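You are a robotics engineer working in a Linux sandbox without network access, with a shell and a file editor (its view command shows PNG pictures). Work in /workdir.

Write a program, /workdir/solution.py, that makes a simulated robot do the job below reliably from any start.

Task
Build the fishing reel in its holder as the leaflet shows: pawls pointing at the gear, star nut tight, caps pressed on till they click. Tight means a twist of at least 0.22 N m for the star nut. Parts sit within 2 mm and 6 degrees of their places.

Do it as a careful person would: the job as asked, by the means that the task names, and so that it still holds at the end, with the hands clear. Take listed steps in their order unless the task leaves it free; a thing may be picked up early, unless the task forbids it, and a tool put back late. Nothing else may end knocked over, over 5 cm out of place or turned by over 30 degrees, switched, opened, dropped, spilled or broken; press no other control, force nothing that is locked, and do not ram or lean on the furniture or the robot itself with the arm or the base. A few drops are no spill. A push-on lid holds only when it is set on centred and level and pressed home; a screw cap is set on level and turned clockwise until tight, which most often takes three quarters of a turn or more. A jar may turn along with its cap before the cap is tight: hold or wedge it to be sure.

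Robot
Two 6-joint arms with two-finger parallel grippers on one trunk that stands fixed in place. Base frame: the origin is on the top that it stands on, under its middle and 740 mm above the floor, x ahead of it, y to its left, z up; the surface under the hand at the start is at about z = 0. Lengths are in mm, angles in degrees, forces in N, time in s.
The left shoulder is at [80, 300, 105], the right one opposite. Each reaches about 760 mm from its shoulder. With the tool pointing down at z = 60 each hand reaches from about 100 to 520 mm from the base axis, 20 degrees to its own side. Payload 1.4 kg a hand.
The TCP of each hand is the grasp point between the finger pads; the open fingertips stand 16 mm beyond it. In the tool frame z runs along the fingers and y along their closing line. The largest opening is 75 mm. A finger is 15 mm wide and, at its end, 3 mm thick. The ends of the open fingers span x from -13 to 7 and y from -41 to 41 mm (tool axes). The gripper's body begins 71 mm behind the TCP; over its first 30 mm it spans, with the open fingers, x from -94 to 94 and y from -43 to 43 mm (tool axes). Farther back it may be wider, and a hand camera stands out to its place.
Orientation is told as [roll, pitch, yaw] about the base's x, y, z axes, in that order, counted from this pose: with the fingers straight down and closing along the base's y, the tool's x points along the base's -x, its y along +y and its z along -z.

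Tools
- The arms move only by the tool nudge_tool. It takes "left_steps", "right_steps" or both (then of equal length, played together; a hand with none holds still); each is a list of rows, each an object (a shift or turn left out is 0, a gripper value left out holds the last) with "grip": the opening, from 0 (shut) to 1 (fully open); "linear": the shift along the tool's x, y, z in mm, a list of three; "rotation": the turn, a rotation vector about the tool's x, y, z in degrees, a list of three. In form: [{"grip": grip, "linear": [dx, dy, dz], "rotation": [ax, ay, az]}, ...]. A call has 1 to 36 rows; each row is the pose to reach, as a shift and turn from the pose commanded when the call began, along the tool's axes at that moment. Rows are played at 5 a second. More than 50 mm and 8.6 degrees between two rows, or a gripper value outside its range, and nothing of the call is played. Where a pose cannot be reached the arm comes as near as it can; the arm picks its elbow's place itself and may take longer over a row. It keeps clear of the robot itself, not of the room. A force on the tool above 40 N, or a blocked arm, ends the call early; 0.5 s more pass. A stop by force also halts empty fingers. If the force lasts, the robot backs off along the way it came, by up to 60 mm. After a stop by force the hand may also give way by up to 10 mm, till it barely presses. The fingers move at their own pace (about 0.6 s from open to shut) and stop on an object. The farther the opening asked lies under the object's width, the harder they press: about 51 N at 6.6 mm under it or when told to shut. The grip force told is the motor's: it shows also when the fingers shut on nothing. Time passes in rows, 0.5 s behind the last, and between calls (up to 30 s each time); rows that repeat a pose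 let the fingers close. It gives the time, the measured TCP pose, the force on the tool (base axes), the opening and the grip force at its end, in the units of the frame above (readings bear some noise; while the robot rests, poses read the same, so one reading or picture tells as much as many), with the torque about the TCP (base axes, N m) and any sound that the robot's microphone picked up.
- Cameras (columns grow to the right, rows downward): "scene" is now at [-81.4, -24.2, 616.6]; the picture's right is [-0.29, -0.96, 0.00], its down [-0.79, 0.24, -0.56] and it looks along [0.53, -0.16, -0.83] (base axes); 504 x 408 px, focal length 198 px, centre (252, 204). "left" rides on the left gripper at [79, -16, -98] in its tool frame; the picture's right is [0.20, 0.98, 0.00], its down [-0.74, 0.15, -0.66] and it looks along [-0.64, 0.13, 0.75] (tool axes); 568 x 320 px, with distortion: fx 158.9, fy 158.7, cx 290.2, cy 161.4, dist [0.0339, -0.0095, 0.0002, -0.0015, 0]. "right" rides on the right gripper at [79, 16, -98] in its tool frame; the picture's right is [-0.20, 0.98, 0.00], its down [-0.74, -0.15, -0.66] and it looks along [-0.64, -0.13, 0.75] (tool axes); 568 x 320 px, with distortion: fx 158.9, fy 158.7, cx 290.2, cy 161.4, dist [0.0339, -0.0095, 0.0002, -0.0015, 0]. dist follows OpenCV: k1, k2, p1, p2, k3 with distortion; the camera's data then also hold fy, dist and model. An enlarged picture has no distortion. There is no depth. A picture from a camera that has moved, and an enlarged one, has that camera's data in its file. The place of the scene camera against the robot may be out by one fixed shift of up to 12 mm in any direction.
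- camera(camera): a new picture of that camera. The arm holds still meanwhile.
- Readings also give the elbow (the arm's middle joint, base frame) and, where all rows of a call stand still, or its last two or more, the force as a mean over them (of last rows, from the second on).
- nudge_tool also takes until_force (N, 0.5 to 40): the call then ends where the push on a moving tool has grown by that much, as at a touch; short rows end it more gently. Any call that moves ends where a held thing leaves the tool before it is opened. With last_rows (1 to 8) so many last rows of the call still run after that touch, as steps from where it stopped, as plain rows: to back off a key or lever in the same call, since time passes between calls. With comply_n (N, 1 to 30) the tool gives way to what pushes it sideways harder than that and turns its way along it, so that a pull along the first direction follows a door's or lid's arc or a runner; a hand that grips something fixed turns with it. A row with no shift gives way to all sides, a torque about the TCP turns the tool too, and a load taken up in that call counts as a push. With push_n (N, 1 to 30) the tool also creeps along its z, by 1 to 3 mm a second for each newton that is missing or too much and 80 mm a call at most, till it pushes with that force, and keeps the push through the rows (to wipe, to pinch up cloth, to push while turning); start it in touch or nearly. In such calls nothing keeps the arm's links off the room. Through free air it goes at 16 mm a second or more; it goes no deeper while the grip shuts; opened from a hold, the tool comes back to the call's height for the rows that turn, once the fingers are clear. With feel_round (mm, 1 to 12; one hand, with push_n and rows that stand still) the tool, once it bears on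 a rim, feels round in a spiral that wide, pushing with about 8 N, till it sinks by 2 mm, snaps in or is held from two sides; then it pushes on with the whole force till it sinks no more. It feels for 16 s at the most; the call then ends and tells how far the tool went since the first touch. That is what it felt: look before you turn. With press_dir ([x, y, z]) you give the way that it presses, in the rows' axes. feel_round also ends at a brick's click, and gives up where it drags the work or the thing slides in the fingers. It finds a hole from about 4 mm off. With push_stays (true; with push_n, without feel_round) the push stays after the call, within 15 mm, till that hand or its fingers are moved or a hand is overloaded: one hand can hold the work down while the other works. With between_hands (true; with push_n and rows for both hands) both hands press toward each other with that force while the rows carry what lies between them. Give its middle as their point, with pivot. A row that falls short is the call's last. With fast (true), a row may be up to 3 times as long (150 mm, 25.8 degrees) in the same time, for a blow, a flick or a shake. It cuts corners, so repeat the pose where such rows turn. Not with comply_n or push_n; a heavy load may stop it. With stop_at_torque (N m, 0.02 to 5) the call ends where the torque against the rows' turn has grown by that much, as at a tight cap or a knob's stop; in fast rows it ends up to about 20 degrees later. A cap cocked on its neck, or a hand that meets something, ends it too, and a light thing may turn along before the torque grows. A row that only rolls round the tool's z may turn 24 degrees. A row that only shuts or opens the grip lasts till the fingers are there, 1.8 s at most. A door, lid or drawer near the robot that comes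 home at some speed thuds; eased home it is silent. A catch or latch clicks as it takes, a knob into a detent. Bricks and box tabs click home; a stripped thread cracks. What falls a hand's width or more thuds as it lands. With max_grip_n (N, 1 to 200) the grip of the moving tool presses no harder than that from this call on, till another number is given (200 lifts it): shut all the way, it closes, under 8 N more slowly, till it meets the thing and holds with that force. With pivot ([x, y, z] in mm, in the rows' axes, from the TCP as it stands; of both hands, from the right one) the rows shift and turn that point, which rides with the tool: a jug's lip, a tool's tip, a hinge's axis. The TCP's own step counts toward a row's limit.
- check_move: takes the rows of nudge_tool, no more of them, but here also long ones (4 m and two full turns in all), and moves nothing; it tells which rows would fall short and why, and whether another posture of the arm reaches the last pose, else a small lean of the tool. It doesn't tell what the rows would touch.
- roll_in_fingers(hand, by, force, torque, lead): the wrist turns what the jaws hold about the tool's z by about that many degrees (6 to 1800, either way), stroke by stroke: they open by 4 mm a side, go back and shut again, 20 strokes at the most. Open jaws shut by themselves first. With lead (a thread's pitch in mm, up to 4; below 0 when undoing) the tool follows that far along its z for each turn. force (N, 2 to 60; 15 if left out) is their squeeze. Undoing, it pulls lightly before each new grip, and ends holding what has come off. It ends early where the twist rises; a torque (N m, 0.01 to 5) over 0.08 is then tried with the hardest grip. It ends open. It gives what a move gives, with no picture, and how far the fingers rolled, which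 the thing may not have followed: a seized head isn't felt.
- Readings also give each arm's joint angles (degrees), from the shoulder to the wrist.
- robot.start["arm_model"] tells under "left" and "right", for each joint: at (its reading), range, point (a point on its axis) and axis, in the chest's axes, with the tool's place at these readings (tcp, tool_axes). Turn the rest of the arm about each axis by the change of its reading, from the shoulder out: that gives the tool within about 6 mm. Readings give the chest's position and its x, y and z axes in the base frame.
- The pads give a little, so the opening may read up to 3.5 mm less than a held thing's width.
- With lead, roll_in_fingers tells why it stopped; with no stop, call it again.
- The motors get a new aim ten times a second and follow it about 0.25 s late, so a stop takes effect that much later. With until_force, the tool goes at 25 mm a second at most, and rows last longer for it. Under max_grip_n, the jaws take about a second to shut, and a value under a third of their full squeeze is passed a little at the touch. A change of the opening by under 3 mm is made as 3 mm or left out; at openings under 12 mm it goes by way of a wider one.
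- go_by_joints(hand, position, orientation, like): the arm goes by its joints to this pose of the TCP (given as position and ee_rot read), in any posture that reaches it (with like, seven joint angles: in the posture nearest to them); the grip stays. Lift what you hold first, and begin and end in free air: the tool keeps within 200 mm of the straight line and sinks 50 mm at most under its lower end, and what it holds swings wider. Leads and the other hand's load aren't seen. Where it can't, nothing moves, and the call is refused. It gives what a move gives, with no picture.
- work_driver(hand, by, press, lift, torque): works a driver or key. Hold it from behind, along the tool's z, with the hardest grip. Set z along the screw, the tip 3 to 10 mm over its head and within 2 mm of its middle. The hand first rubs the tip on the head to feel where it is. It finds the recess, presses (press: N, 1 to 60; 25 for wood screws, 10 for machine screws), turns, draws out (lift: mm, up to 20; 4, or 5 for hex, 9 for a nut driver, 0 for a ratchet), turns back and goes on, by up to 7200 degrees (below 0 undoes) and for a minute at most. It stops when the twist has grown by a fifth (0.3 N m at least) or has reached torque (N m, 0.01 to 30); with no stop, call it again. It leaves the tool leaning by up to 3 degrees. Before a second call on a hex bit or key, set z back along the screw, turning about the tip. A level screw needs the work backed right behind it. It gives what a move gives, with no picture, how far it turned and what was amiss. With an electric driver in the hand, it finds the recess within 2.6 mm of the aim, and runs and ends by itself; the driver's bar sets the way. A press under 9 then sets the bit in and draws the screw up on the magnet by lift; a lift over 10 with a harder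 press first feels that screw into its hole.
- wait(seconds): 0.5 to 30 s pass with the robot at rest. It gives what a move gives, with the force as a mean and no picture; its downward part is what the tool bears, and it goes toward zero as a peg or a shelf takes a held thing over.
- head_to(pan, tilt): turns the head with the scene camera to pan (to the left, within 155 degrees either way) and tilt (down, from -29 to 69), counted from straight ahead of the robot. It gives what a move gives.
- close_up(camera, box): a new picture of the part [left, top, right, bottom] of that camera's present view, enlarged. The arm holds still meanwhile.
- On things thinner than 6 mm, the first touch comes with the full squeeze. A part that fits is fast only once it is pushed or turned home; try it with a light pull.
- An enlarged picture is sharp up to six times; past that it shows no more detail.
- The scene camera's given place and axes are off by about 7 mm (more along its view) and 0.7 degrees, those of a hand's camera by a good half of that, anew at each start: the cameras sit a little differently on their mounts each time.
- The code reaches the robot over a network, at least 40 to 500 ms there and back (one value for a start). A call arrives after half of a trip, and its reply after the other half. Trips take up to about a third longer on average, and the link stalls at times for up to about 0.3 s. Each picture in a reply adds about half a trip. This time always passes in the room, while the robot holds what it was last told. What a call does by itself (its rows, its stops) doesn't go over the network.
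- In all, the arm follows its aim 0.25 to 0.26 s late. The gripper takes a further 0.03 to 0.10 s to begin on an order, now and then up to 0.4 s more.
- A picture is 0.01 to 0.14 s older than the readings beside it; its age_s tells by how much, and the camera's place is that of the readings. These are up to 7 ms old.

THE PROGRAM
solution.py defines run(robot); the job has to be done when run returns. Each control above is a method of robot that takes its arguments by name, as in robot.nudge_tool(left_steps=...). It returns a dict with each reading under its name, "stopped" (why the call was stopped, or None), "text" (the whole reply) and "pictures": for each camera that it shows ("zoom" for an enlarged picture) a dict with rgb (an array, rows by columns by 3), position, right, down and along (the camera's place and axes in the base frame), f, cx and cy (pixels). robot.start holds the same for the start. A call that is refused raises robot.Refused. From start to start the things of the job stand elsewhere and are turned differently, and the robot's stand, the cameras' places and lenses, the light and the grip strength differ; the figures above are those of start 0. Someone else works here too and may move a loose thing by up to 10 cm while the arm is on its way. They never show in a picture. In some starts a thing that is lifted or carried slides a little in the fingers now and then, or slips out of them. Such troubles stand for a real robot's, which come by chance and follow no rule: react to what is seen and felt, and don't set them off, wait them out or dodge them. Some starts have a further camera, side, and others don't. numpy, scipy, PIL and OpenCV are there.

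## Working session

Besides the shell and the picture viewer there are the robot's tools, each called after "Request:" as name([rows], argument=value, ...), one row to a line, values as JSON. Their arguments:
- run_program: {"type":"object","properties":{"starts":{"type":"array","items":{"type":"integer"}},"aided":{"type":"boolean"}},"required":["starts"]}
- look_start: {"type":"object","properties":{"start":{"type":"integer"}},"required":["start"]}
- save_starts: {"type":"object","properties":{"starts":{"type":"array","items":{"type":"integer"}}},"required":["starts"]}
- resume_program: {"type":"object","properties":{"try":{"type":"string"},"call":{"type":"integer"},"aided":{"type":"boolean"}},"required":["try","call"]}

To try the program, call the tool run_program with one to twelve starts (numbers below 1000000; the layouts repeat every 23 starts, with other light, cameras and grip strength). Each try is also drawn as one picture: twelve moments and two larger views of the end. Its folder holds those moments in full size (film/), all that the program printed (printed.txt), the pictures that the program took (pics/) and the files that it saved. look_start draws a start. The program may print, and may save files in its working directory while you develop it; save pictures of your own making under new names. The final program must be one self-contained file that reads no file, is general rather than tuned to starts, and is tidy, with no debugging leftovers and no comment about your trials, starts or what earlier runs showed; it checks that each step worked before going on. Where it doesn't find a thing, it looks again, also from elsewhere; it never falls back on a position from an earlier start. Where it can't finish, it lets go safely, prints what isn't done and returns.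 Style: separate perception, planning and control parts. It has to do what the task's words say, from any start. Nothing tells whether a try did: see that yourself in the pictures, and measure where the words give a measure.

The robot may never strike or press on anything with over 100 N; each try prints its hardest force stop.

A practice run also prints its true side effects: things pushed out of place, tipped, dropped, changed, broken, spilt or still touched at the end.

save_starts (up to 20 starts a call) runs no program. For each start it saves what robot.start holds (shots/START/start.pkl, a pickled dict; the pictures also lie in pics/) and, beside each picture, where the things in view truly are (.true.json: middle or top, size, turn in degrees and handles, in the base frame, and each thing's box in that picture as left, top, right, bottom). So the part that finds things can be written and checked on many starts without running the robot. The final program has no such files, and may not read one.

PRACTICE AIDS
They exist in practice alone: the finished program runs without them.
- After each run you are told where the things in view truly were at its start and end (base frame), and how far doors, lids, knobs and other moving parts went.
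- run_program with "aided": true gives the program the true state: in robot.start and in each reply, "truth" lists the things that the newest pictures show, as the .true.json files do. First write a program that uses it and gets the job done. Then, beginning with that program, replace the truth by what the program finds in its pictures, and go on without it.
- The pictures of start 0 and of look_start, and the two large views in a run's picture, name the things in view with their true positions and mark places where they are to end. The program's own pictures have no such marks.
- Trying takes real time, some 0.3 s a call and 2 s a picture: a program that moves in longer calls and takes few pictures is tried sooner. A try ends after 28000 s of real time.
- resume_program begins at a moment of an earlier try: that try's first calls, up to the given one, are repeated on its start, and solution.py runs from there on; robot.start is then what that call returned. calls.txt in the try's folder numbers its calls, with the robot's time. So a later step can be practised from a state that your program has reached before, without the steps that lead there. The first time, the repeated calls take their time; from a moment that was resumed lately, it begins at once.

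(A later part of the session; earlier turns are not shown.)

```bash
cd /workdir && cat src/35_cameras.py src/40_finding.py src/42_scene.py
```

```text
# ======================================================================================================
# Perception: taking pictures
# ======================================================================================================


class Camera:
    """Takes enlarged pictures of wanted places and joins them into one view."""

    def __init__(self, robot, name):
        self.robot, self.name = robot, name
        picture = robot.start["pictures"][name]
        self.f, self.centre = float(picture["f"]), np.array([picture["cx"], picture["cy"]], float)
        self.size = np.array(picture["rgb"].shape[1::-1], float)
        self.bend = picture.get("dist", (0.0, 0.0))[:2]
        self.told = camera_pose(picture)

    def pixels(self, pose, points):
        """Where points lie in the plain picture; those out of sight are left out."""
        local = pose.inverse()(np.atleast_2d(points))
        plane = local[:, :2] / np.maximum(local[:, 2:], 1e-3)
        spread = np.minimum((plane ** 2).sum(1, keepdims=True), 4.0)
        pixels = self.f * plane * (1 + self.bend[0] * spread + self.bend[1] * spread ** 2) + self.centre
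        return pixels[(local[:, 2] > 1) & np.all((pixels > 0) & (pixels < self.size), 1)]

    def boxes(self, pixels, zoom):
        """Boxes of one enlargement that together cover some pixels."""
        tile = self.size / zoom
        low, high = pixels.min(0), pixels.max(0)
        counts = np.maximum(np.ceil((high - low - 0.07 * tile) / (0.93 * tile)), 1).astype(int)
        first = (low + high - tile - (counts - 1) * 0.93 * tile) / 2
        boxes = []
        for index in itertools.product(range(counts[0]), range(counts[1])):
            corner = np.clip(first + 0.93 * tile * index, 0, self.size - tile)
            if np.all((pixels >= corner) & (pixels <= corner + tile), 1).any():
                boxes.append([float(v) for v in (*corner, *(corner + tile))])
        return boxes

    def take(self, pose, points, zoom):
        """Enlarged pictures that show the points, from a camera that is at about this pose."""
        pixels = self.pixels(pose, points)
        boxes = self.boxes(pixels, zoom) if len(pixels) else []
        return [self.robot.close_up(camera=self.name, box=box)["pictures"]["zoom"] for box in boxes]

# ======================================================================================================
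# Perception: finding the things on the table
# ======================================================================================================

TABLE, BLUE, RED, WARM, DARK, PLAIN, UNSEEN = range(7)
TABLE_GREEN = np.array([102.0, 128.0, 96.0], np.float32)
PAINTS = {name: np.array([0, *weights, 0], np.float32) for name, weights in {
    "blue": (1, 0, 0, 0.3, 0.3), "red": (0, 1, 0.2, 0.3, 0.3), "brass": (0, 0.3, 1, 0.7, 0.7),
    "steel": (0.2, 0, 0.7, 0.9, 1), "sealed": (1, 0, 0.7, 0.9, 1), "black": (0.2, 0, 0.2, 1, 0.8),
    "ivory": (0, 0, 1, 0.3, 0.9), "wood": (0, 0.4, 1, 0.3, 0.3), "paper": (0.2, 0.5, 0.5, 0, 1)}.items()}
ON_TABLE = Doubt(spread((30, 30, 2), (0.3, 0.3, 20)))


def sort_colours(view):
    """Tells for each pixel whether it shows the green table, and if not, roughly which colour it has."""
    smooth = cv2.GaussianBlur(view.rgb.astype(np.float32), (0, 0), 1.0) + 6
    coarse = smooth[::4, ::4]
    ground = view.on_plane(np.dstack(np.meshgrid(*(np.arange(0, n, 4) for n in view.size))), 0)
    green = (coarse[..., 1] > np.maximum(1.06 * coarse[..., 0], 1.03 * coarse[..., 2])) & (coarse[..., 1] > 35)
    green &= view.filled[::4, ::4] & (np.hypot(ground[..., 0] - 250, ground[..., 1]) < 700)
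    if green.sum() > 50:
        smooth *= TABLE_GREEN / np.median(coarse[green], 0)
    red, green, blue = cv2.split(smooth)
    usual = np.log(TABLE_GREEN[[0, 2]] / TABLE_GREEN[1])
    hue = np.log(np.dstack([red, blue]) / green[..., None]) / (usual @ usual)
    along, across = hue @ usual, hue @ np.array([usual[1], -usual[0]])
    washed_out = green > 1.5 * cv2.blur(green, (41, 41))
    table = (along > np.where(washed_out, 0.9, 0.38)) & (along < 2.5) & (np.abs(across) < 0.3 + 0.15 * along)
    tests = [~view.filled, table, (blue > 1.25 * red) & (blue > 1.05 * green),
             (red > 1.25 * green) & (red - green > 2.5 * (green - blue)) & (red > 45),
             smooth.max(2) < 58, (red > 1.3 * blue) & (red > 0.9 * green)]
    return np.select(tests, [UNSEEN, TABLE, BLUE, RED, DARK, WARM], PLAIN).astype(np.uint8)


def painted_share(view, kind, pose):
    """How well the colours fit that a view shows where a thing would be."""
    part = view.around(pose(kind.shape.corners), 50, 2.0)
    colours = sort_colours(part)[silhouette(part, kind.shape, pose) > 0]
    colours = colours[(colours != TABLE) & (colours != UNSEEN)]
    return float(PAINTS[kind.paint][colours].mean()) if len(colours) else 0.0


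def silhouette(view, shape, pose, margin=0, mask=None):
    """The pixels that a shape covers, with a margin in pixels."""
    mask = np.zeros(view.filled.shape, np.uint8) if mask is None else mask
    for piece in shape.pieces:
        points = pose(piece)
        points = points[(points - view.pose.p) @ view.pose.axis > 10]
        if len(points) > 2:
            hull = cv2.convexHull(np.round(np.clip(view.project(points), -20000, 20000)).astype(np.int32))
            cv2.fillConvexPoly(mask, hull, 1)
            if margin:
                cv2.polylines(mask, [hull], True, 1, 2 * int(math.ceil(margin)))
    return mask


def set_on_feet(view):
    """Corrects the place of a scene camera by the robot's own feet in its picture."""
    coarse, fine = (view.around(FEET.corners, 70, finest) for finest in (0.6, 1.5))
    doubt = Doubt(spread(12, 0.8), about=view.pose.p)
    tries = slide_search(coarse, FEET, [Pose()], 70, slack=1.5)
    fits = [refine([coarse], FEET, pose, Pose(), doubt, widths=(4, 2, 1.2)) for pose in tries]
    if fits:
        fit = refine([fine], FEET, max(fits, key=lambda fit: fit.score).pose, Pose(), doubt, widths=(2, 1.2))
        if fit.score > 0.4 and fit.count > 40:
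            return view.seen_from(fit.pose.inverse() @ view.pose)
    return view


def locate(view, shape, poses, reach, doubt, others=(), expected=None, finest=3.0):
    """The best fit of a shape near some poses: first on a coarse copy of the view, then on a fine one."""
    corners = np.concatenate([pose(shape.corners) for pose in poses[::1 + len(poses) // 6]])
    scale = min(1.6, 50 / shape.radius) * (2 if reach < 8 else 1)
    coarse, fine = (view.around(corners, reach + 4, k) for k in (scale, min(finest, 45 * finest / shape.radius)))
    tries = slide_search(coarse, shape, poses, reach, others, 1 + 2 * (len(poses) > 1 or expected is not None),
                         1.0 if shape.radius < 30 else 2.0)
    fits = [refine([coarse], shape, pose, expected or pose, doubt, others, (2.5, 1.5, 1.0), 3.0) for pose in tries]
    if not fits:
        return Fit(poses[0], 0.0, 0.0)
    best = max(fits, key=lambda fit: fit.score)
    return refine([fine], shape, best.pose, expected or best.pose, doubt, others, (2.0, 1.4, 1.0), 3.0)


def place_upright(view, kind, point, reach, others=(), yaws=None):
    yaws = kind.yaws(min(20.0, 800 / kind.shape.radius)) if yaws is None else yaws
    return locate(view, kind.shape, [Pose(point, rot_z(yaw)) for yaw in yaws], reach, ON_TABLE, others)


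class Sighting:
    """Something seen in one view: for each kind that it might be, a pose and how well that suits (0 to 1)."""

    def __init__(self, guesses):
        self.guesses = guesses
        self.kind = max(guesses, key=lambda kind: guesses[kind][0])
        self.merit, self.pose = guesses[self.kind]


class Finder:
    """Explains a view thing by thing, the large ones first."""

    def __init__(self, view):
        self.view, self.colours = view, sort_colours(view)
        self.explained = np.zeros(view.filled.shape, np.uint8)
        self.known = []
        for shape, pose in view.blockers:
            self.colours[silhouette(view, shape, pose, 0.012 * view.f) > 0] = UNSEEN

    def explain(self, shape, pose, margin=2.0):
        silhouette(self.view, shape, pose, 1.5 + margin * self.view.scale(pose.p), self.explained)
        self.known.append((shape, pose))

    def from_above(self, grid):
        """The colours that points show."""
        pixels = self.view.project(grid)
        return np.where(self.view.contains(pixels) & ((grid - self.view.pose.p) @ self.view.pose.axis > 1),
                        self.view.sample(self.colours, pixels), UNSEEN)

    def paint_share(self, kind, pose):
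        colours = self.colours[(silhouette(self.view, kind.shape, pose) > 0) & (self.explained == 0)]
        colours = colours[(colours != TABLE) & (colours != UNSEEN)]
        return float(PAINTS[kind.paint][colours].mean()) if len(colours) else 0.0

    def judge(self, kind, fit):
        """How well a fit suits, by its edges, its colours and how much of it is seen."""
        top = fit.pose.raised(min(kind.shape.height, 16.0))(0.6 * kind.shape.radius * round_directions(12))
        seen = np.mean(self.from_above(top) != UNSEEN)
        return Sighting({kind: (fit.score * self.paint_share(kind, fit.pose) * min(1.0, 0.3 + seen), fit.pose)})

    def leaflet(self):
        """Looks for a leaning white board with table in front of it."""
        def rows(across):
            return np.array([(x, -97 + share * (97 + LEAFLET_TOP), 265 * share) for x in across for share in shares(4)[:, 0]])
        face, beside = rows(np.linspace(-195, 195, 7)), rows((-230, 230))
        front = np.array([(x, -112, 0) for x in np.linspace(-195, 195, 7)])
        places = np.array(list(itertools.product(range(100, 1000, 20), range(-700, 700, 20), [0])), float)
        best = (0.0, places[0], 0)
        for yaw in range(-170, 0, 5):
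            near = places[np.mean(self.from_above(places[:, None] + front @ rot_z(-yaw)) == TABLE, 1) > 0.25]
            near = near[PAINTS["paper"][self.from_above(near[:, None] + face[::4] @ rot_z(-yaw))].mean(1) > 0.2]
            on, off = (PAINTS["paper"][self.from_above(near[:, None] + points @ rot_z(-yaw))].mean(1)
                       for points in (face, beside))
            merit = on - 0.3 * off + 0.3 * np.mean(self.from_above(near[:, None] + front @ rot_z(-yaw)) == TABLE, 1)
            if len(near) and merit.max() > best[0]:
                best = (float(merit.max()), near[merit.argmax()], yaw)
        fit = place_upright(self.view, LEAFLET, best[1], 35, yaws=best[2] + np.arange(-6, 7, 2))
        return Sighting({LEAFLET: (fit.score * min(best[0], 1.0), fit.pose)})

    def large(self, kind, middle, reach):
        """Looks for a large thing by its colour and then by its outline."""
        radius = LARGE_KINDS[kind]
        steps = np.arange(-reach - 2 * radius, reach + 2 * radius, 4.0)
        grid = np.dstack(np.meshgrid(middle[0] + steps, middle[1] + steps, [min(kind.shape.height, 16.0)]))
        colours = self.from_above(grid)
        paint = np.where(self.view.sample(self.explained, self.view.project(grid)), 0, PAINTS[kind.paint][colours])
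        inner, outer = (cv2.GaussianBlur(paint, (0, 0), k * radius / 4) for k in (0.45, 1.1))
        merit = (inner - 0.6 * outer) * (cv2.GaussianBlur((colours == TABLE).astype(np.float32), (0, 0), radius / 4) > 0.15)
        tops = np.argwhere((merit == ndimage.maximum_filter(merit, int(radius / 4))) & (merit > 0.18))
        tops = sorted(tops, key=lambda top: -merit[top[0], top[1]])[:4]
        fits = [place_upright(self.view, kind, flat(grid[row, column]), 0.6 * radius, self.known) for row, column in tops]
        return max((self.judge(kind, fit) for fit in fits), key=lambda found: found.merit, default=None)

    def blobs(self):
        """Unexplained patches of a small part's size that have table around them: middle and pixels of each."""
        foreign = (self.colours != TABLE) & (self.colours != UNSEEN) & (self.explained == 0)
        foreign = cv2.morphologyEx(foreign.astype(np.uint8), cv2.MORPH_CLOSE, np.ones((3, 3), np.uint8))
        _, labels, boxes, middles = cv2.connectedComponentsWithStats(foreign)
        found = []
        for label in 1 + np.flatnonzero(boxes[1:, 4] > 12):
            left, top, width, height, area = boxes[label]
            point = self.view.on_plane(middles[label], 8)
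            scale = self.view.scale(point)
            if not 30 < area / scale ** 2 < 4500 or max(width, height) > 130 * scale or norm(point) > 1100:
                continue
            circle = middles[label] + (0.6 * max(width, height) + 3 * scale) * round_directions(24)[:, :2]
            around = self.view.sample(self.colours, circle)
            if np.mean(around == TABLE) > 0.3 and np.mean(around == UNSEEN) < 0.2:
                pixels = np.argwhere(labels[top:top + height, left:left + width] == label)[:, ::-1] + [left, top]
                found.append((middles[label], pixels))
        return sorted(found, key=lambda blob: -len(blob[1]))

    def identify(self, pixels, kinds):
        """Tries each kind on a patch."""
        guesses = {}
        for kind in kinds:
            paint = float(PAINTS[kind.paint][self.view.sample(self.colours, pixels)].mean())
            point = self.view.on_plane(pixels.mean(0), 0.75 * kind.shape.height)
            scale = self.view.scale(point)
            span = np.ptp(pixels, axis=0).max() / scale
            if paint < 0.35 or span < 0.7 * kind.shape.radius:
                continue
            others = [(shape, pose) for shape, pose in self.known if norm(pose.p - point) < shape.radius + 2 * shape.height]
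            fit = place_upright(self.view, kind, flat(point), 6 + 0.3 * span, others)
            part = self.view.around(fit.pose(kind.shape.corners), 2)
            inside = pixels + part.centre - self.view.centre
            covered = part.contains(inside) & (part.sample(silhouette(part, kind.shape, fit.pose, 1.5), inside) > 0)
            if covered.any() and fit.count > 8:
                paint = float(PAINTS[kind.paint][self.view.sample(self.colours, pixels[covered])].mean())
                guesses[kind] = (fit.score * paint * covered.mean() ** 0.5, fit.pose)
        return Sighting(guesses) if guesses else None

    def small(self, kinds, wanted=lambda point: True):
        """All small things at places that are wanted."""
        found, tried = [], set()
        for _ in range(2):
            for middle, pixels in self.blobs():
                pixels = pixels[self.view.sample(self.explained, pixels) == 0]
                mark = (len(pixels), *np.round(middle))
                if mark not in tried and len(pixels) > 12 and wanted(self.view.on_plane(middle, 8)):
                    tried.add(mark)
                    sighting = self.identify(pixels, kinds)
                    if sighting and sighting.merit > 0.3:
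                        found.append(sighting)
                        self.explain(sighting.kind.shape, sighting.pose)
        return found

# ======================================================================================================
# Perception: what is known of the table
# ======================================================================================================

LOOSE, HELD, FITTED, STANDING = "loose", "held", "fitted", "standing"
CELL = 10.0
CELLS = np.dstack(np.meshgrid(np.arange(-400, 1150, CELL), np.arange(-1150, 1150, CELL), [0.0]))
CLUTTER_HEIGHT = 115.0


class Thing:
    """A thing with its pose, how far off that may be, and how well each kind suited it when it was last seen."""

    def __init__(self, kind, pose, merits=None, unsure=5.0):
        self.kind, self.pose, self.merits, self.unsure = kind, pose, merits or {kind: 1.0}, unsure
        self.state = STANDING if kind in (LEAFLET, HOLDER, REST) else LOOSE

    @property
    def merit(self):
        return self.merits[self.kind]

    @property
    def placed(self):
        return self.kind.shape, self.pose

    @property
    def middle(self):
        return self.pose.p + self.pose.axis * min(self.kind.shape.height / 2, 20.0)


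class Scene:
    """The things on the table, the cells where bare table was seen, and those that show something unknown."""

    def __init__(self):
        self.things = []
        self.bare = np.zeros(CELLS.shape[:2], bool)
        self.foreign = np.zeros(CELLS.shape[:2], bool)
        self.searched = np.zeros(CELLS.shape[:2], bool)
        self.on_table = np.zeros(CELLS.shape[:2], bool)
        self.clutter = np.zeros((0, 3))

    def all_of(self, kind, state=None):
        found = [thing for thing in self.things if thing.kind is kind and state in (None, thing.state)]
        return sorted(found, key=lambda thing: -thing.merit)

    def one(self, kind, state=None):
        return next(iter(self.all_of(kind, state)), None)

    def loose(self, kind):
        return self.all_of(kind, LOOSE)

    def near(self, point, reach, but=()):
        return [thing for thing in self.things if thing.state != HELD and thing not in but
                and norm(flat(thing.pose.p - point)) < reach + thing.kind.shape.radius]

    def take_in(self, sighting, unsure, trusted):
        """Notes a sighting. A trusted one replaces what was thought to be there; else the better one stays."""
        kind, place = sighting.kind, sighting.pose.p
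        thing = Thing(kind, Pose(flat(place), rot_z(sighting.pose.yaw)),
                      {other: merit for other, (merit, _) in sighting.guesses.items()}, unsure)
        rivals = [other for other in self.things if other.state in (LOOSE, STANDING) and (
            other.kind is kind and kind in (LEAFLET, *LARGE_KINDS) or other.kind not in (LEAFLET, HOLDER)
            and norm(flat(other.pose.p - place)) < 0.7 * (other.kind.shape.radius + kind.shape.radius) + unsure
            and (other.kind in LARGE_KINDS) == (kind in LARGE_KINDS))]
        found = [thing]
        if kind is REST_WITH_WASHER:
            found = [Thing(part, thing.pose.raised(z), {part: thing.merit}, unsure) for part, z in ((REST, 0), (WASHER, REST_TOP))]
        if trusted or all(other.merit < thing.merit for other in rivals):
            self.things = [other for other in self.things if other not in rivals] + found
        return found[-1]

    def drop_absent(self, finder, but=()):
        """Forgets loose things whose place a view shows as bare table."""
        for thing in [thing for thing in self.things if thing.state == LOOSE and thing not in but]:
            ring = thing.pose.raised(min(thing.kind.shape.height, 16.0))(0.7 * thing.kind.shape.radius * round_directions(12))
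            points = np.concatenate([ring, thing.pose(thing.kind.shape.corners[::7])])
            if np.mean(finder.from_above(points) == TABLE) > 0.95:
                self.things.remove(thing)

    def survey(self, view):
        """Takes in a view of the scene camera."""
        finder = Finder(set_on_feet(view))
        finder.explain(FEET, Pose(), 4)
        self.drop_absent(finder)
        for kind in (LEAFLET, *LARGE_KINDS):
            known = self.one(kind)
            if not known or known.state == LOOSE or known.state == STANDING and known.merit < 0.6:
                sighting = finder.leaflet() if kind is LEAFLET else finder.large(kind, (300, 0), 750)
                if sighting and sighting.merit > 0.25:
                    self.take_in(sighting, 4.0, False)
            if self.one(kind):
                finder.explain(*self.one(kind).placed, 6)
        for thing in self.things:
            if thing.state == FITTED or thing.kind is REST and not self.loose(WASHER):
                finder.explain(*thing.placed, 6)
        for sighting in finder.small(SMALL_KINDS, within_reach):
            self.take_in(sighting, 4.0, False)
        colours = finder.from_above(CELLS)
        self.bare |= colours == TABLE
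        self.searched |= ndimage.binary_erosion(colours == TABLE, np.ones((3, 3)))
        self.foreign |= (colours != UNSEEN) & (finder.view.sample(finder.explained, finder.view.project(CELLS)) == 0)
        self.map_clutter()

    def least_searched(self):
        """The place with the most table around it where a part may have been missed, or None."""
        open_cells = self.on_table & ~self.searched & within_reach(CELLS)
        for shape, pose in [(FEET, Pose())] + [thing.placed for thing in self.things if thing.state != HELD]:
            open_cells &= (shape.distances(pose.inverse()(CELLS.reshape(-1, 3))) > 25).reshape(open_cells.shape)
        weights = np.where(self.unknown, 0.05, 1.0) * open_cells
        density = cv2.GaussianBlur(weights, (0, 0), 60 / CELL) * open_cells
        return CELLS.reshape(-1, 3)[density.argmax()] if density.max() > 0.002 else None

    def map_clutter(self):
        """Unknown things on the table count as boxes that stand on the cells where it was never seen."""
        labels, _ = ndimage.label(ndimage.binary_opening(self.bare, iterations=2))
        table = np.zeros(self.bare.shape, np.uint8)
        main = labels == 1 + np.argmax(np.bincount(labels.ravel(), minlength=2)[1:])
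        if main.any():
            cv2.fillConvexPoly(table, cv2.convexHull(np.argwhere(main)[:, ::-1].astype(np.int32)), 1)
        self.on_table = ndimage.binary_erosion(table, iterations=2)
        unknown = self.foreign & ~self.bare & self.on_table
        for shape, pose in [(FEET, Pose())] + [thing.placed for thing in self.things if thing.state != HELD]:
            unknown &= (shape.distances(pose.inverse()(CELLS.reshape(-1, 3))) > 25).reshape(unknown.shape)
        self.unknown = unknown = ndimage.binary_opening(unknown, np.ones((4, 4)))
        self.things = [thing for thing in self.things if thing.merit > 0.5 or thing.state != LOOSE or thing.kind in LARGE_KINDS
                       or ndimage.binary_erosion(~unknown & self.on_table, iterations=1)[cell_of(thing.pose.p)]]
        rim = CELLS[ndimage.binary_dilation(unknown) & ~ndimage.binary_erosion(unknown)]
        self.clutter = np.concatenate([CELLS[unknown] + CLUTTER_HEIGHT * UP]
                                      + [rim + z * UP for z in np.linspace(5, CLUTTER_HEIGHT, 8)])


def cell_of(points):
    index = np.round((np.asarray(points)[..., :2] - CELLS[0, 0, :2]) / CELL).astype(int)
    index = np.clip(index, 0, np.array(CELLS.shape[1::-1]) - 1)
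    return index[..., 1], index[..., 0]


def within_reach(point):
    x, y = point[..., 0], point[..., 1]
    return (np.hypot(x - 60, np.abs(y) - 300) < 880) & (x > 0.6 * np.abs(y) - 400)
```

```bash
cd /workdir && cat src/45_hand_eye.py src/55_planning.py
```

```text
# ======================================================================================================
# Perception: where a hand truly is, and what its camera sees
# ======================================================================================================

JOINT_ERRORS = np.array([0.35, 0.35, 0.4, 2.8, 1.8, 1.6])
ERROR_DRIFT = np.array([0.04, 0.06, 0.06, 0.3, 0.2, 0.2, 0.8, 0.8, 1.0])


class Posture:
    """An arm's joint readings, and a running estimate of how far the true joints and the true tool are off them.

    The tool's position is read rightly where the arm starts; its orientation isn't.
    """

    def __init__(self, side, start):
        self.linkage = Linkage(side)
        self.read = self.gap = None
        self.note(start)
        effect = np.vstack([np.eye(6), -self.linkage.twist(self.read, self.linkage.tool(self.read).p)[:3]]) * JOINT_ERRORS
        self.first_covariance = effect @ effect.T + np.diag((1.5 * ERROR_DRIFT) ** 2)
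        self.errors, self.covariance = np.zeros(9), self.first_covariance

    def note(self, reply):
        side = self.linkage.side
        roll, pitch, yaw = reply[side + "_ee_rot"]
        read = self.linkage.solve(Pose(reply[side + "_position"], rot_z(yaw) @ rot_y(pitch) @ rot_x(roll) @ TOOL_DOWN))[0]
        if self.read is not None:
            change = np.abs(read - self.read).max()
            self.covariance = self.covariance + np.diag(ERROR_DRIFT ** 2) * min(change / 60 + 0.02 * (change > 0.1), 1.0)
        self.read, self.gap = read, float(reply[side + "_finger_gap"])

    @property
    def tool(self):
        return self.tool_at(self.read)

    def tool_at(self, read):
        return self.linkage.tool(read + self.errors[:6]).shifted(self.errors[6:])

    def nearest_joints(self, tool):
        """The readings that bring the tool nearest to a pose, and how much room they have to the arm's limits."""
        joints, short = self.linkage.solve(tool.shifted(-self.errors[6:]))
        joints = joints - self.errors[:6]
        room = min((joints - LOWEST_JOINTS).min(), (HIGHEST_JOINTS - joints).min(), joints[2] - FOREARM_BEND, -2 * short)
        return np.clip(joints, LOWEST_JOINTS + 1, HIGHEST_JOINTS - 1), room

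    def effect_at(self, point):
        return np.hstack([self.linkage.twist(self.read + self.errors[:6], point), np.eye(6)[:, :3]])

    def unsure_at(self, point):
        effect = self.effect_at(point)[:2]
        return math.sqrt(np.linalg.eigvalsh(effect @ self.covariance @ effect.T)[-1])

    def doubt_anew(self):
        self.covariance = self.covariance + self.first_covariance + np.diag((3 * ERROR_DRIFT) ** 2)

    def felt(self, point, height):
        """Takes in that a point of the hand touches something at a known height."""
        effect = self.effect_at(point)[2]
        gain = self.covariance @ effect / (effect @ self.covariance @ effect + 0.3 ** 2)
        self.errors = self.errors + gain * (height - point[2])
        self.covariance = self.covariance - np.outer(gain, effect @ self.covariance)

    def blockers(self):
        """The arm, for views of other cameras."""
        return [(Shape(self.linkage.links(self.read + self.errors[:6])), Pose()), (hand_shape(round(self.gap)), self.tool),
                (camera_shape(self.linkage.sign), self.tool)]


class HandEye:
    """A hand's camera. Its views are told in the tool's frame."""

    def __init__(self, robot, posture):
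        self.posture = posture
        self.camera = Camera(robot, posture.linkage.side)
        self.mount = posture.tool.inverse() @ self.camera.told

    def view(self, points, zoom):
        """A view of some points of the base frame, or None if they are out of sight."""
        pictures = self.camera.take(self.posture.tool @ self.mount, points, zoom)
        if not pictures:
            return None
        return View.stitched(pictures, self.mount, [(hand_shape(round(self.posture.gap, 1)), Pose())])

    def calibrate(self):
        """Finds the camera's true place on the hand from the fingertips in its picture; tells if it could."""
        hand = hand_shape(round(self.posture.gap, 1))
        view = self.view(self.posture.tool([(x, y, z) for x, z in ((0, 25), (0, -25)) for y in (-55, 55)]), 3.0)
        view.blockers = []
        doubt = Doubt(spread(8, 0.4), about=self.mount.p)
        poses = [Pose(depth * self.mount.axis) for depth in range(-20, 21, 4)]
        coarse = view.shrunk(0.5)
        fits = [refine([coarse], hand, pose, Pose(), doubt)
                for pose in slide_search(coarse, hand, poses, 15, keep=5, in_plane=False)]
        if not fits:
            return False
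        fit = refine([view], hand, max(fits, key=lambda fit: fit.score).pose, Pose(), doubt, widths=(2, 1.2, 1), spacing=3)
        if fit.score > 0.4:
            self.mount = fit.pose.inverse() @ self.mount
        return fit.score > 0.4

    def follow(self, view, thing, others=(), least=0.3, play=None, yaw_play=3.0, finest=8.0):
        """Finds a known thing in a view, and returns its pose in the tool's frame or None.

        This corrects both the thing's place and the idea of where the hand is.
        """
        shape, posture = thing.kind.shape, self.posture
        world = view.moved(posture.tool)
        about = thing.pose.inverse()(thing.middle)
        effect = posture.effect_at(thing.middle)
        play = max(thing.unsure, 1.0) if play is None else play
        own = spread((play, play, 0.01), (0.01, 0.01, yaw_play))
        ray = np.concatenate([unit(thing.middle - world.pose.p), np.zeros(3)])
        coarseness = norm(thing.middle - world.pose.p) / shape.radius
        total = (effect @ posture.covariance @ effect.T + own + np.outer(ray, ray) * (0.3 * coarseness) ** 2
                 + spread(0.1, 0.1 + 0.1 * coarseness))
        reach = np.clip(3 * math.sqrt(np.linalg.eigvalsh(total[:3, :3])[-1]), 4, 45)
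        turns = np.arange(-2 * yaw_play, 2 * yaw_play + 1, 6.0) if thing.kind.period and yaw_play > 5 else [0.0]
        fit = locate(world, shape, [thing.pose.turned(rot_z(turn)) for turn in turns], reach, Doubt(total, about),
                     others, thing.pose, finest)
        off = np.concatenate([fit.pose(about) - thing.middle, rotation_vector(fit.pose.R @ thing.pose.R.T)])
        pull = np.linalg.solve(total, off)
        if fit.score < least or fit.count < 15 or off @ pull > 40:
            return None
        if reach > 10 and thing.kind not in LARGE_KINDS and painted_share(world, thing.kind, fit.pose) < 0.5:
            return None
        seen_at = posture.tool.inverse() @ fit.pose
        gain = posture.covariance @ effect.T @ np.linalg.inv(total)
        posture.errors = posture.errors - gain @ off
        posture.covariance = posture.covariance - gain @ (total - np.linalg.inv(fit.information)) @ gain.T
        moved = own @ pull
        thing.pose = thing.pose.turned(rot_z(moved[5]), thing.middle).shifted(flat(moved))
        thing.unsure = min(thing.unsure, max(2.0, posture.unsure_at(thing.middle)))
        return seen_at

    def look_round(self, scene, point, reach, zoom=2.5):
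        """Brings the scene up to date around a point: finds the known things again, and notes new ones."""
        view = self.view([point + share * reach * way for way in round_directions(12) for share in (0.1, 0.6, 1)], zoom)
        if view is None:
            return []
        self.clear_cells(scene, view, point, reach)
        world = view.moved(self.posture.tool)
        seen = [thing for thing in scene.near(point, reach) if thing.kind is not LEAFLET and thing.state != FITTED
                and len(world.outline(*thing.placed)[0]) > 6]
        poses = {}
        for thing in sorted(seen, key=lambda thing: (thing.kind not in LARGE_KINDS, -thing.merit)):
            others = [other.placed for other in scene.near(thing.pose.p, 120, [thing]) if other.unsure < 3]
            if thing.kind in LARGE_KINDS or thing.merit > 0.45:
                poses[thing] = self.follow(view, thing, others, 0.35 if thing.kind in LARGE_KINDS else 0.5, finest=4.0)
        confirmed = [thing for thing in poses if poses[thing]]
        finder = Finder(view.moved(self.posture.tool))
        finder.explain(FEET, Pose(), 8)
        for thing in scene.near(point, reach + 200):
            if thing.kind is REST and any(washer not in confirmed for washer in scene.loose(WASHER)):
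                continue
            if thing in confirmed:
                finder.explain(thing.kind.shape, self.posture.tool @ poses[thing], 2)
            elif thing.state != LOOSE or thing.kind in LARGE_KINDS and thing not in seen:
                finder.explain(*thing.placed, 8)
        scene.drop_absent(finder, confirmed)
        for kind in (PLATE, SPOOL):
            if scene.one(kind) in [None] + [thing for thing in seen if thing not in confirmed]:
                sighting = finder.large(kind, point, reach)
                if sighting and sighting.merit > 0.3:
                    confirmed.append(self.take_in(scene, sighting))
                    finder.explain(kind.shape, sighting.pose)
        for sighting in finder.small(SMALL_KINDS, lambda place: norm(flat(place - point)) < reach + 20):
            confirmed.append(self.take_in(scene, sighting))
        scene.map_clutter()
        return confirmed

    def take_in(self, scene, sighting):
        return scene.take_in(sighting, math.hypot(2.0, self.posture.unsure_at(sighting.pose.p)), True)

    def clear_cells(self, scene, view, point, reach):
        colours = Finder(view.moved(self.posture.tool)).from_above(CELLS)
        near = np.hypot(*(CELLS - point)[..., :2].transpose(2, 0, 1)) < reach + 50
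        scene.bare |= ndimage.binary_erosion(colours == TABLE, iterations=2) & near

    def held(self, view, kind, expected, shift, turn, others):
        """Fits a thing between the fingers. Its doubt is told along the hand's way, the closing line and its own axis."""
        way = unit(np.cross([0, 1, 0], expected.axis))
        axes = np.array([way, np.cross(expected.axis, way), expected.axis]).T
        doubt = Doubt(spread(shift, turn, axes), about=expected.inverse()([0, 0, 10]))
        return locate(view, kind.shape, [expected], 2 + 2 * max(shift), doubt, others, expected, 8.0)

# ======================================================================================================
# Planning: how each part is held, where it goes, and how the arm gets there
# ======================================================================================================

LEANS = (10, 17, 3, 24, 31, -8, 38, 44)
LONG_LEANS = LEANS + (50,)
ALL_WAYS = tuple(range(0, 360, 15))


class Hold:
    """A way to hold a kind: the hand's directions in the part's frame, the part's width between the fingers,
    the height of the fingertips' lowest corner on it, and the height of what they can touch first, if anything."""

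    def __init__(self, ways, width, height=0.0, floor=0.0, force=200.0):
        self.ways, self.width, self.height, self.floor, self.force = ways, width, height, floor, force

    def tool(self, way, lean):
        """The tool's pose in the part's frame."""
        axes = tool_axes(way, lean)
        tips = 0.06 * lean * heading(way) + (self.height + 6.4 * abs(math.sin(math.radians(lean)))) * UP
        return Pose(tips - FINGERTIP * axes[:, 2], axes)


HOLDS = {
    PLATE: [Hold(ALL_WAYS, 12, 45, None)],
    PAWL: [Hold(tuple(half + k for half in (0, 180) for k in (-24, -12, 0, 12, 24)), 14.8)],
    GEAR: [Hold(tuple(11.25 + 22.5 * k for k in range(16)), 36.3)],
    BEARING: [Hold(ALL_WAYS, 24)],
    SPOOL: [Hold(ALL_WAYS, 35.8, 23.65, 23.65)],
    WASHER: [Hold(ALL_WAYS, 34, -2.0, None, 12.0)],
    PRESSURE_PLATE: [Hold(ALL_WAYS, 34)],
    SLEEVE: [Hold(ALL_WAYS, 20)],
    NUT: [Hold(tuple(range(30, 360, 60)), 44, 1.5)],
    SPINDLE_CAP: [Hold(ALL_WAYS, 19, 1.5)],
    HANDLE: [Hold(ALL_WAYS, 18, 9, None)],
    HANDLE_CAP: [Hold(ALL_WAYS, 16, 1.5)],
    GUARD: [Hold((0, 180), 11.8, 28, None), Hold((90, 270), 45.6, 30, None)],
}


class Seat:
    """A part's place on another thing. The part goes straight down onto it from the entry height,
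    and may be let go up to the drop above it."""

    def __init__(self, kind, base, x, y, z, entry, yaw=0.0, drop=0.0):
        self.kind, self.base, self.pose, self.rise, self.drop = kind, base, Pose.upright(x, y, z, yaw), entry - z, drop


SEATS = [
    Seat(PLATE, HOLDER, 0, 0, HOLDER_TOP, 30),
    Seat(PAWL, PLATE, PAWL_PIN, 0, 5.5, PAWL_PIN_TOP, 180, drop=5),
    Seat(PAWL, PLATE, -PAWL_PIN, 0, 5.5, PAWL_PIN_TOP, drop=5),
    Seat(GEAR, PLATE, 0, 0, 6.8, SPINDLE_TOP, drop=24),
    Seat(BEARING, PLATE, 0, 0, 15.8, SPINDLE_TOP, drop=15),
    Seat(SPOOL, PLATE, 0, 0, 16.0, SPINDLE_TOP),
    Seat(BEARING, PLATE, 0, 0, 43.7, SPINDLE_TOP, drop=11),
    Seat(WASHER, PLATE, 0, 0, 52.0, SPINDLE_TOP, drop=5),
    Seat(PRESSURE_PLATE, PLATE, 0, 0, 55.0, SPINDLE_TOP, drop=3),
    Seat(SLEEVE, PLATE, 0, 0, 63.0, SPINDLE_TOP, drop=3),
    Seat(NUT, PLATE, 0, 0, 75.0, SPINDLE_TOP),
    Seat(SPINDLE_CAP, PLATE, 0, 0, 88.0, SPINDLE_TOP),
    Seat(HANDLE, SPOOL, HANDLE_PIN, 0, 23.65, HANDLE_PIN_TOP, drop=3),
    Seat(HANDLE, SPOOL, -HANDLE_PIN, 0, 23.65, HANDLE_PIN_TOP, drop=3),
    Seat(HANDLE_CAP, SPOOL, HANDLE_PIN, 0, 49.0, HANDLE_PIN_TOP),
    Seat(HANDLE_CAP, SPOOL, -HANDLE_PIN, 0, 49.0, HANDLE_PIN_TOP),
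    Seat(GUARD, PLATE, 0, GUARD_PINS, 4.6, GUARD_PIN_TOP),
]


class Grasp:
    """A hold with one direction and lean: the part's pose in the tool's frame, and the room on each side of it."""

    def __init__(self, hold, way, lean, spare=6.0):
        self.hold, self.way, self.lean, self.spare = hold, way, lean, spare
        self.part = hold.tool(way, lean).inverse()

    @property
    def opening(self):
        return self.hold.width + 2 * self.spare


class Room:
    """The free room for one arm, among the things of the scene, the robot's trunk and its other arm."""

    def __init__(self, scene, posture, other):
        self.posture = posture
        shapes = [thing.placed for thing in scene.things if thing.state != HELD] + other.blockers()
        trunk = np.concatenate([FEET.solids[0].cloud(6.0)[k] for k in range(0, 20)] + MAST.solids[0].cloud(0))
        self.points = np.concatenate([pose(shape.cloud) for shape, pose in shapes] + [scene.clutter, trunk])
        self.tree = cKDTree(self.points)

    def around_hand(self, tool, gap, above=-FAR, load=None):
        """The distance from the hand, and from its load, to the nearest point above some height."""
        points = self.points[self.tree.query_ball_point(tool((-10, 0, -45)), 150)]
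        points = points[points[:, 2] > above]
        least = tool(camera_shape(self.posture.linkage.sign).corners)[:, 2].min()
        least = min(least, tool(hand_shape(round(gap)).pieces[-1])[:, 2].min())
        if len(points):
            local = tool.inverse()(points)
            shapes = [(hand_shape(round(gap)), local), (camera_shape(self.posture.linkage.sign), local)]
            shapes += [(load[0], load[1].inverse()(local))] if load else []
            least = min([least] + [shape.distances(inner).min() for shape, inner in shapes])
        return float(least)

    def around_arm(self, joints):
        rods = self.posture.linkage.links(joints + self.posture.errors[:6])
        least = min(min(rod.a[2], rod.b[2]) - rod.radius for rod in rods)
        for rod in rods:
            near = self.tree.query_ball_point((rod.a + rod.b) / 2, norm(rod.b - rod.a) / 2 + rod.radius + 20)
            least = min([least] + ([rod.distances(self.points[near]).min()] if near else []))
        body = [Capsule(self.posture.linkage.base * [1, 1, 0], self.posture.linkage.base, 45), rods[0]]
        tool = self.posture.tool_at(joints)
        hand = tool(np.concatenate([camera_shape(self.posture.linkage.sign).corners, hand_shape(30).corners]))
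        return float(min([least] + [rod.distances(hand).min() for rod in body]))

    def around(self, joints, gap, load=None):
        tool = self.posture.tool_at(joints)
        lowest = min(lowest_point(hand_shape(round(gap)), tool)[2], lowest_point(load[0], tool @ load[1])[2] if load else FAR)
        return min(self.around_hand(tool, gap, load=load), self.around_arm(joints), lowest)

    def effort(self, tool, least_room=3.0):
        """How awkward a pose is for the arm; infinite where it can't be taken."""
        joints, room = self.posture.nearest_joints(tool)
        if room < least_room:
            return math.inf
        return max(0.0, 10 - room) / 4 + abs(joints[4]) / 40 + (joints[5] / 100) ** 2

    def tightness(self, tool, gap, wanted, least):
        """How cramped it is for a hand that comes straight down to a pose; infinite where it doesn't fit."""
        room = self.around_hand(tool, gap, lowest_point(hand_shape(round(gap)), tool)[2] + wanted / 2)
        if room < least or self.around_arm(self.posture.nearest_joints(tool)[0]) < 3:
            return math.inf
        return 3 * max(0.0, wanted - room) / wanted

    def route(self, goal, gap, load=None):
        """Joint angles to pass on the way to a goal, as low as is safe, or None if no way is free."""
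        start, linkage = self.posture.read, self.posture.linkage
        ends = [(self.posture.tool_at(joints), self.around(joints, gap, load)) for joints in (start, goal)]

        def lifted(tool, height, reach=FAR):
            inward = max(0.0, linkage.reach_to(tool.p) - reach) * heading(linkage.direction_to(tool.p))
            return self.posture.nearest_joints(tool.raised(max(0.0, height - tool.p[2])).shifted(-inward))[0]

        def spare_room(path, bar):
            worst = FAR
            for a, b in zip(path, path[1:]):
                steps = 1 + int(norm(linkage.tool(a).p - linkage.tool(b).p) / 20 + np.abs(b - a).max() / 8)
                for joints in np.linspace(a, b, steps + 1)[1:]:
                    place = self.posture.tool_at(joints).p
                    needed = min([16.0] + [room - 2 + 0.3 * norm(place - tool.p) for tool, room in ends])
                    worst = min(worst, self.around(joints, gap, load) - needed)
                    if worst < bar:
                        return worst
            return worst

        best, most = None, -9.0
        (here, _), (there, _) = ends
        for height, reaches in itertools.product((0, 70, 100, 135, 170, 210, 260), ((), (0,), (1,), (0, 1))):
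            path = [start, lifted(here, height)] + [lifted((here, there)[end], height, 220) for end in reaches]
            path += [lifted(there, height), goal]
            room = spare_room(path, most)
            if room > most:
                best, most = [b for a, b in zip(path, path[1:]) if np.abs(b - a).max() > 0.01], room
            if most >= 0:
                break
        return best


def lowest_point(shape, pose):
    corners = pose(shape.corners)
    return corners[corners[:, 2].argmin()]


def grasps_of(room, thing, leans):
    """The grasps that an arm can take on a thing as it stands, each with its cost, the best first."""
    found = []
    for hold in HOLDS[thing.kind]:
        for way, lean in itertools.product(hold.ways, leans):
            tool = thing.pose @ hold.tool(way, lean)
            cost = abs(lean - 10) / 12 + room.effort(tool) + 0.3 * room.effort(tool.raised(15), 1.0)
            if cost < math.inf and thing.kind.shape.distances(hold.tool(way, lean)(fingertips(hold.width + 2))).min() > -0.5:
                found.append((cost, Grasp(hold, way, lean)))
    return sorted(found, key=lambda item: item[0])


def fingertips(gap):
    return np.concatenate([piece for piece in hand_shape(round(gap)).pieces[:-1]])


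def crowding(room, thing, grasp):
    """How cramped a grasp is. The fingers open less wide where that helps."""
    options = []
    for spare in (6.0, 3.5):
        cost = room.tightness(thing.pose @ grasp.part.inverse(), grasp.hold.width + 2 * spare, min(spare, 5.0), 1.5)
        options.append((cost + (6 - spare) / 2, spare))
        if cost == 0:
            break
    cost, grasp.spare = min(options)
    return cost


class Setting:
    """How a held part is set down: its pose there, and how far above that the hand has to let go."""

    def __init__(self, turn, short, cost):
        self.turn, self.short, self.cost = turn, short, cost


def settings_of(room, kind, grasp, place, rise, drop, known=None, turns=None):
    """The best way to set a held part straight down on a place from some height, or None."""
    known = {} if known is None else known
    period = kind.period or 15
    options = []
    for turn in np.arange(0, 360, period) if turns is None else turns:
        key = (round(grasp.way + turn) % 360, grasp.lean, grasp.hold)
        if key not in known:
            tool = place @ Pose(R=rot_z(turn)) @ grasp.part.inverse()
            known[key] = (0.0, 0.5 * room.effort(tool) + room.effort(tool.raised(rise + 8)))
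            if known[key][1] < math.inf:
                shorts = np.linspace(0, drop, 1 + min(int(drop / 2), 5))
                costs = [short / 10 + max(room.tightness(tool.raised(short), grasp.hold.width + wider, 5.0, 1.5)
                                          for wider in (0, 7)) for short in shorts]
                known[key] = (shorts[np.argmin(costs)], known[key][1] + min(costs))
        options.append(Setting(turn, *known[key]))
    best = min(options, key=lambda setting: setting.cost)
    return best if best.cost < math.inf else None


def plan_move(room, thing, place, rise, drop, leans=LEANS, turns=None):
    """The best grasp that lets an arm take a thing and set it on a place: cost and grasp, or None."""
    best, known = None, {}
    for cost, grasp in grasps_of(room, thing, leans):
        if best and cost + 0.5 > best[0]:
            break
        setting = settings_of(room, thing.kind, grasp, place, rise, drop, known, turns)
        if setting and (best is None or cost + setting.cost < best[0]):
            cost += setting.cost + crowding(room, thing, grasp)
            if cost < (best[0] if best else math.inf):
                best = (cost, grasp)
    return best


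def viewpoint(room, point, distance, gap=50.0):
    """Joint angles from which the hand's camera looks down on a point from about some distance, or None."""
    linkage = room.posture.linkage
    options = []
    for turn, lean, (back, height) in itertools.product((0, -25, 25, -50, 50, -80, 80), (5, 20, 35, 50),
                                                        ((35, 75), (55, 110), (85, 145), (130, 150), (190, 170), (260, 200))):
        direction = linkage.direction_to(point) + turn
        tool = Pose(point - back * heading(direction) + height * UP, tool_axes(direction, lean))
        options.append((room.effort(tool) + lean / 25 + abs(math.hypot(back, height) - distance) / 30, tool))
    for cost, tool in sorted(options, key=lambda option: option[0]):
        joints = room.posture.nearest_joints(tool)[0]
        if cost < math.inf and room.around(joints, gap) > 22:
            return joints
    return None


def with_twins(kind, turns):
    """Some turns of a kind, with all those after which it looks the same."""
    return [turn + twin for turn in turns for twin in np.arange(0, 360, kind.period or 15)]


def free_spots(scene, thing, linkages, goal):
    """Places on the bare table with room around them, the handiest for both arms and for a goal first."""
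    taken = ~ndimage.binary_closing(scene.bare, iterations=2) | scene.unknown
    for shape, pose in [(FEET, Pose())] + [other.placed for other in scene.things if other.state != HELD]:
        taken |= (shape.distances(pose.inverse()(CELLS.reshape(-1, 3))) < 6).reshape(taken.shape)
    room = CELL * ndimage.distance_transform_edt(~taken) - thing.kind.shape.radius
    reaches = [np.linalg.norm((CELLS - linkage.base)[..., :2], axis=2) for linkage in linkages]
    awkward = [np.maximum(np.abs(reach - 320) - 90, 0) for reach in reaches]
    users = {int(np.argmin([linkage.reach_to(point) for linkage in linkages])) for point in (thing.pose.p, goal)}
    cost = sum(awkward[user] for user in users) + 3 * np.maximum(55 - room, 0) + 0.1 * np.linalg.norm(CELLS - goal, axis=2)
    cost[room < 8] = math.inf
    spots = []
    while len(spots) < 12 and cost.min() < 400:
        spots.append(CELLS.reshape(-1, 3)[cost.argmin()])
        cost[np.linalg.norm(CELLS - spots[-1], axis=2) < 45] = math.inf
    return spots
```

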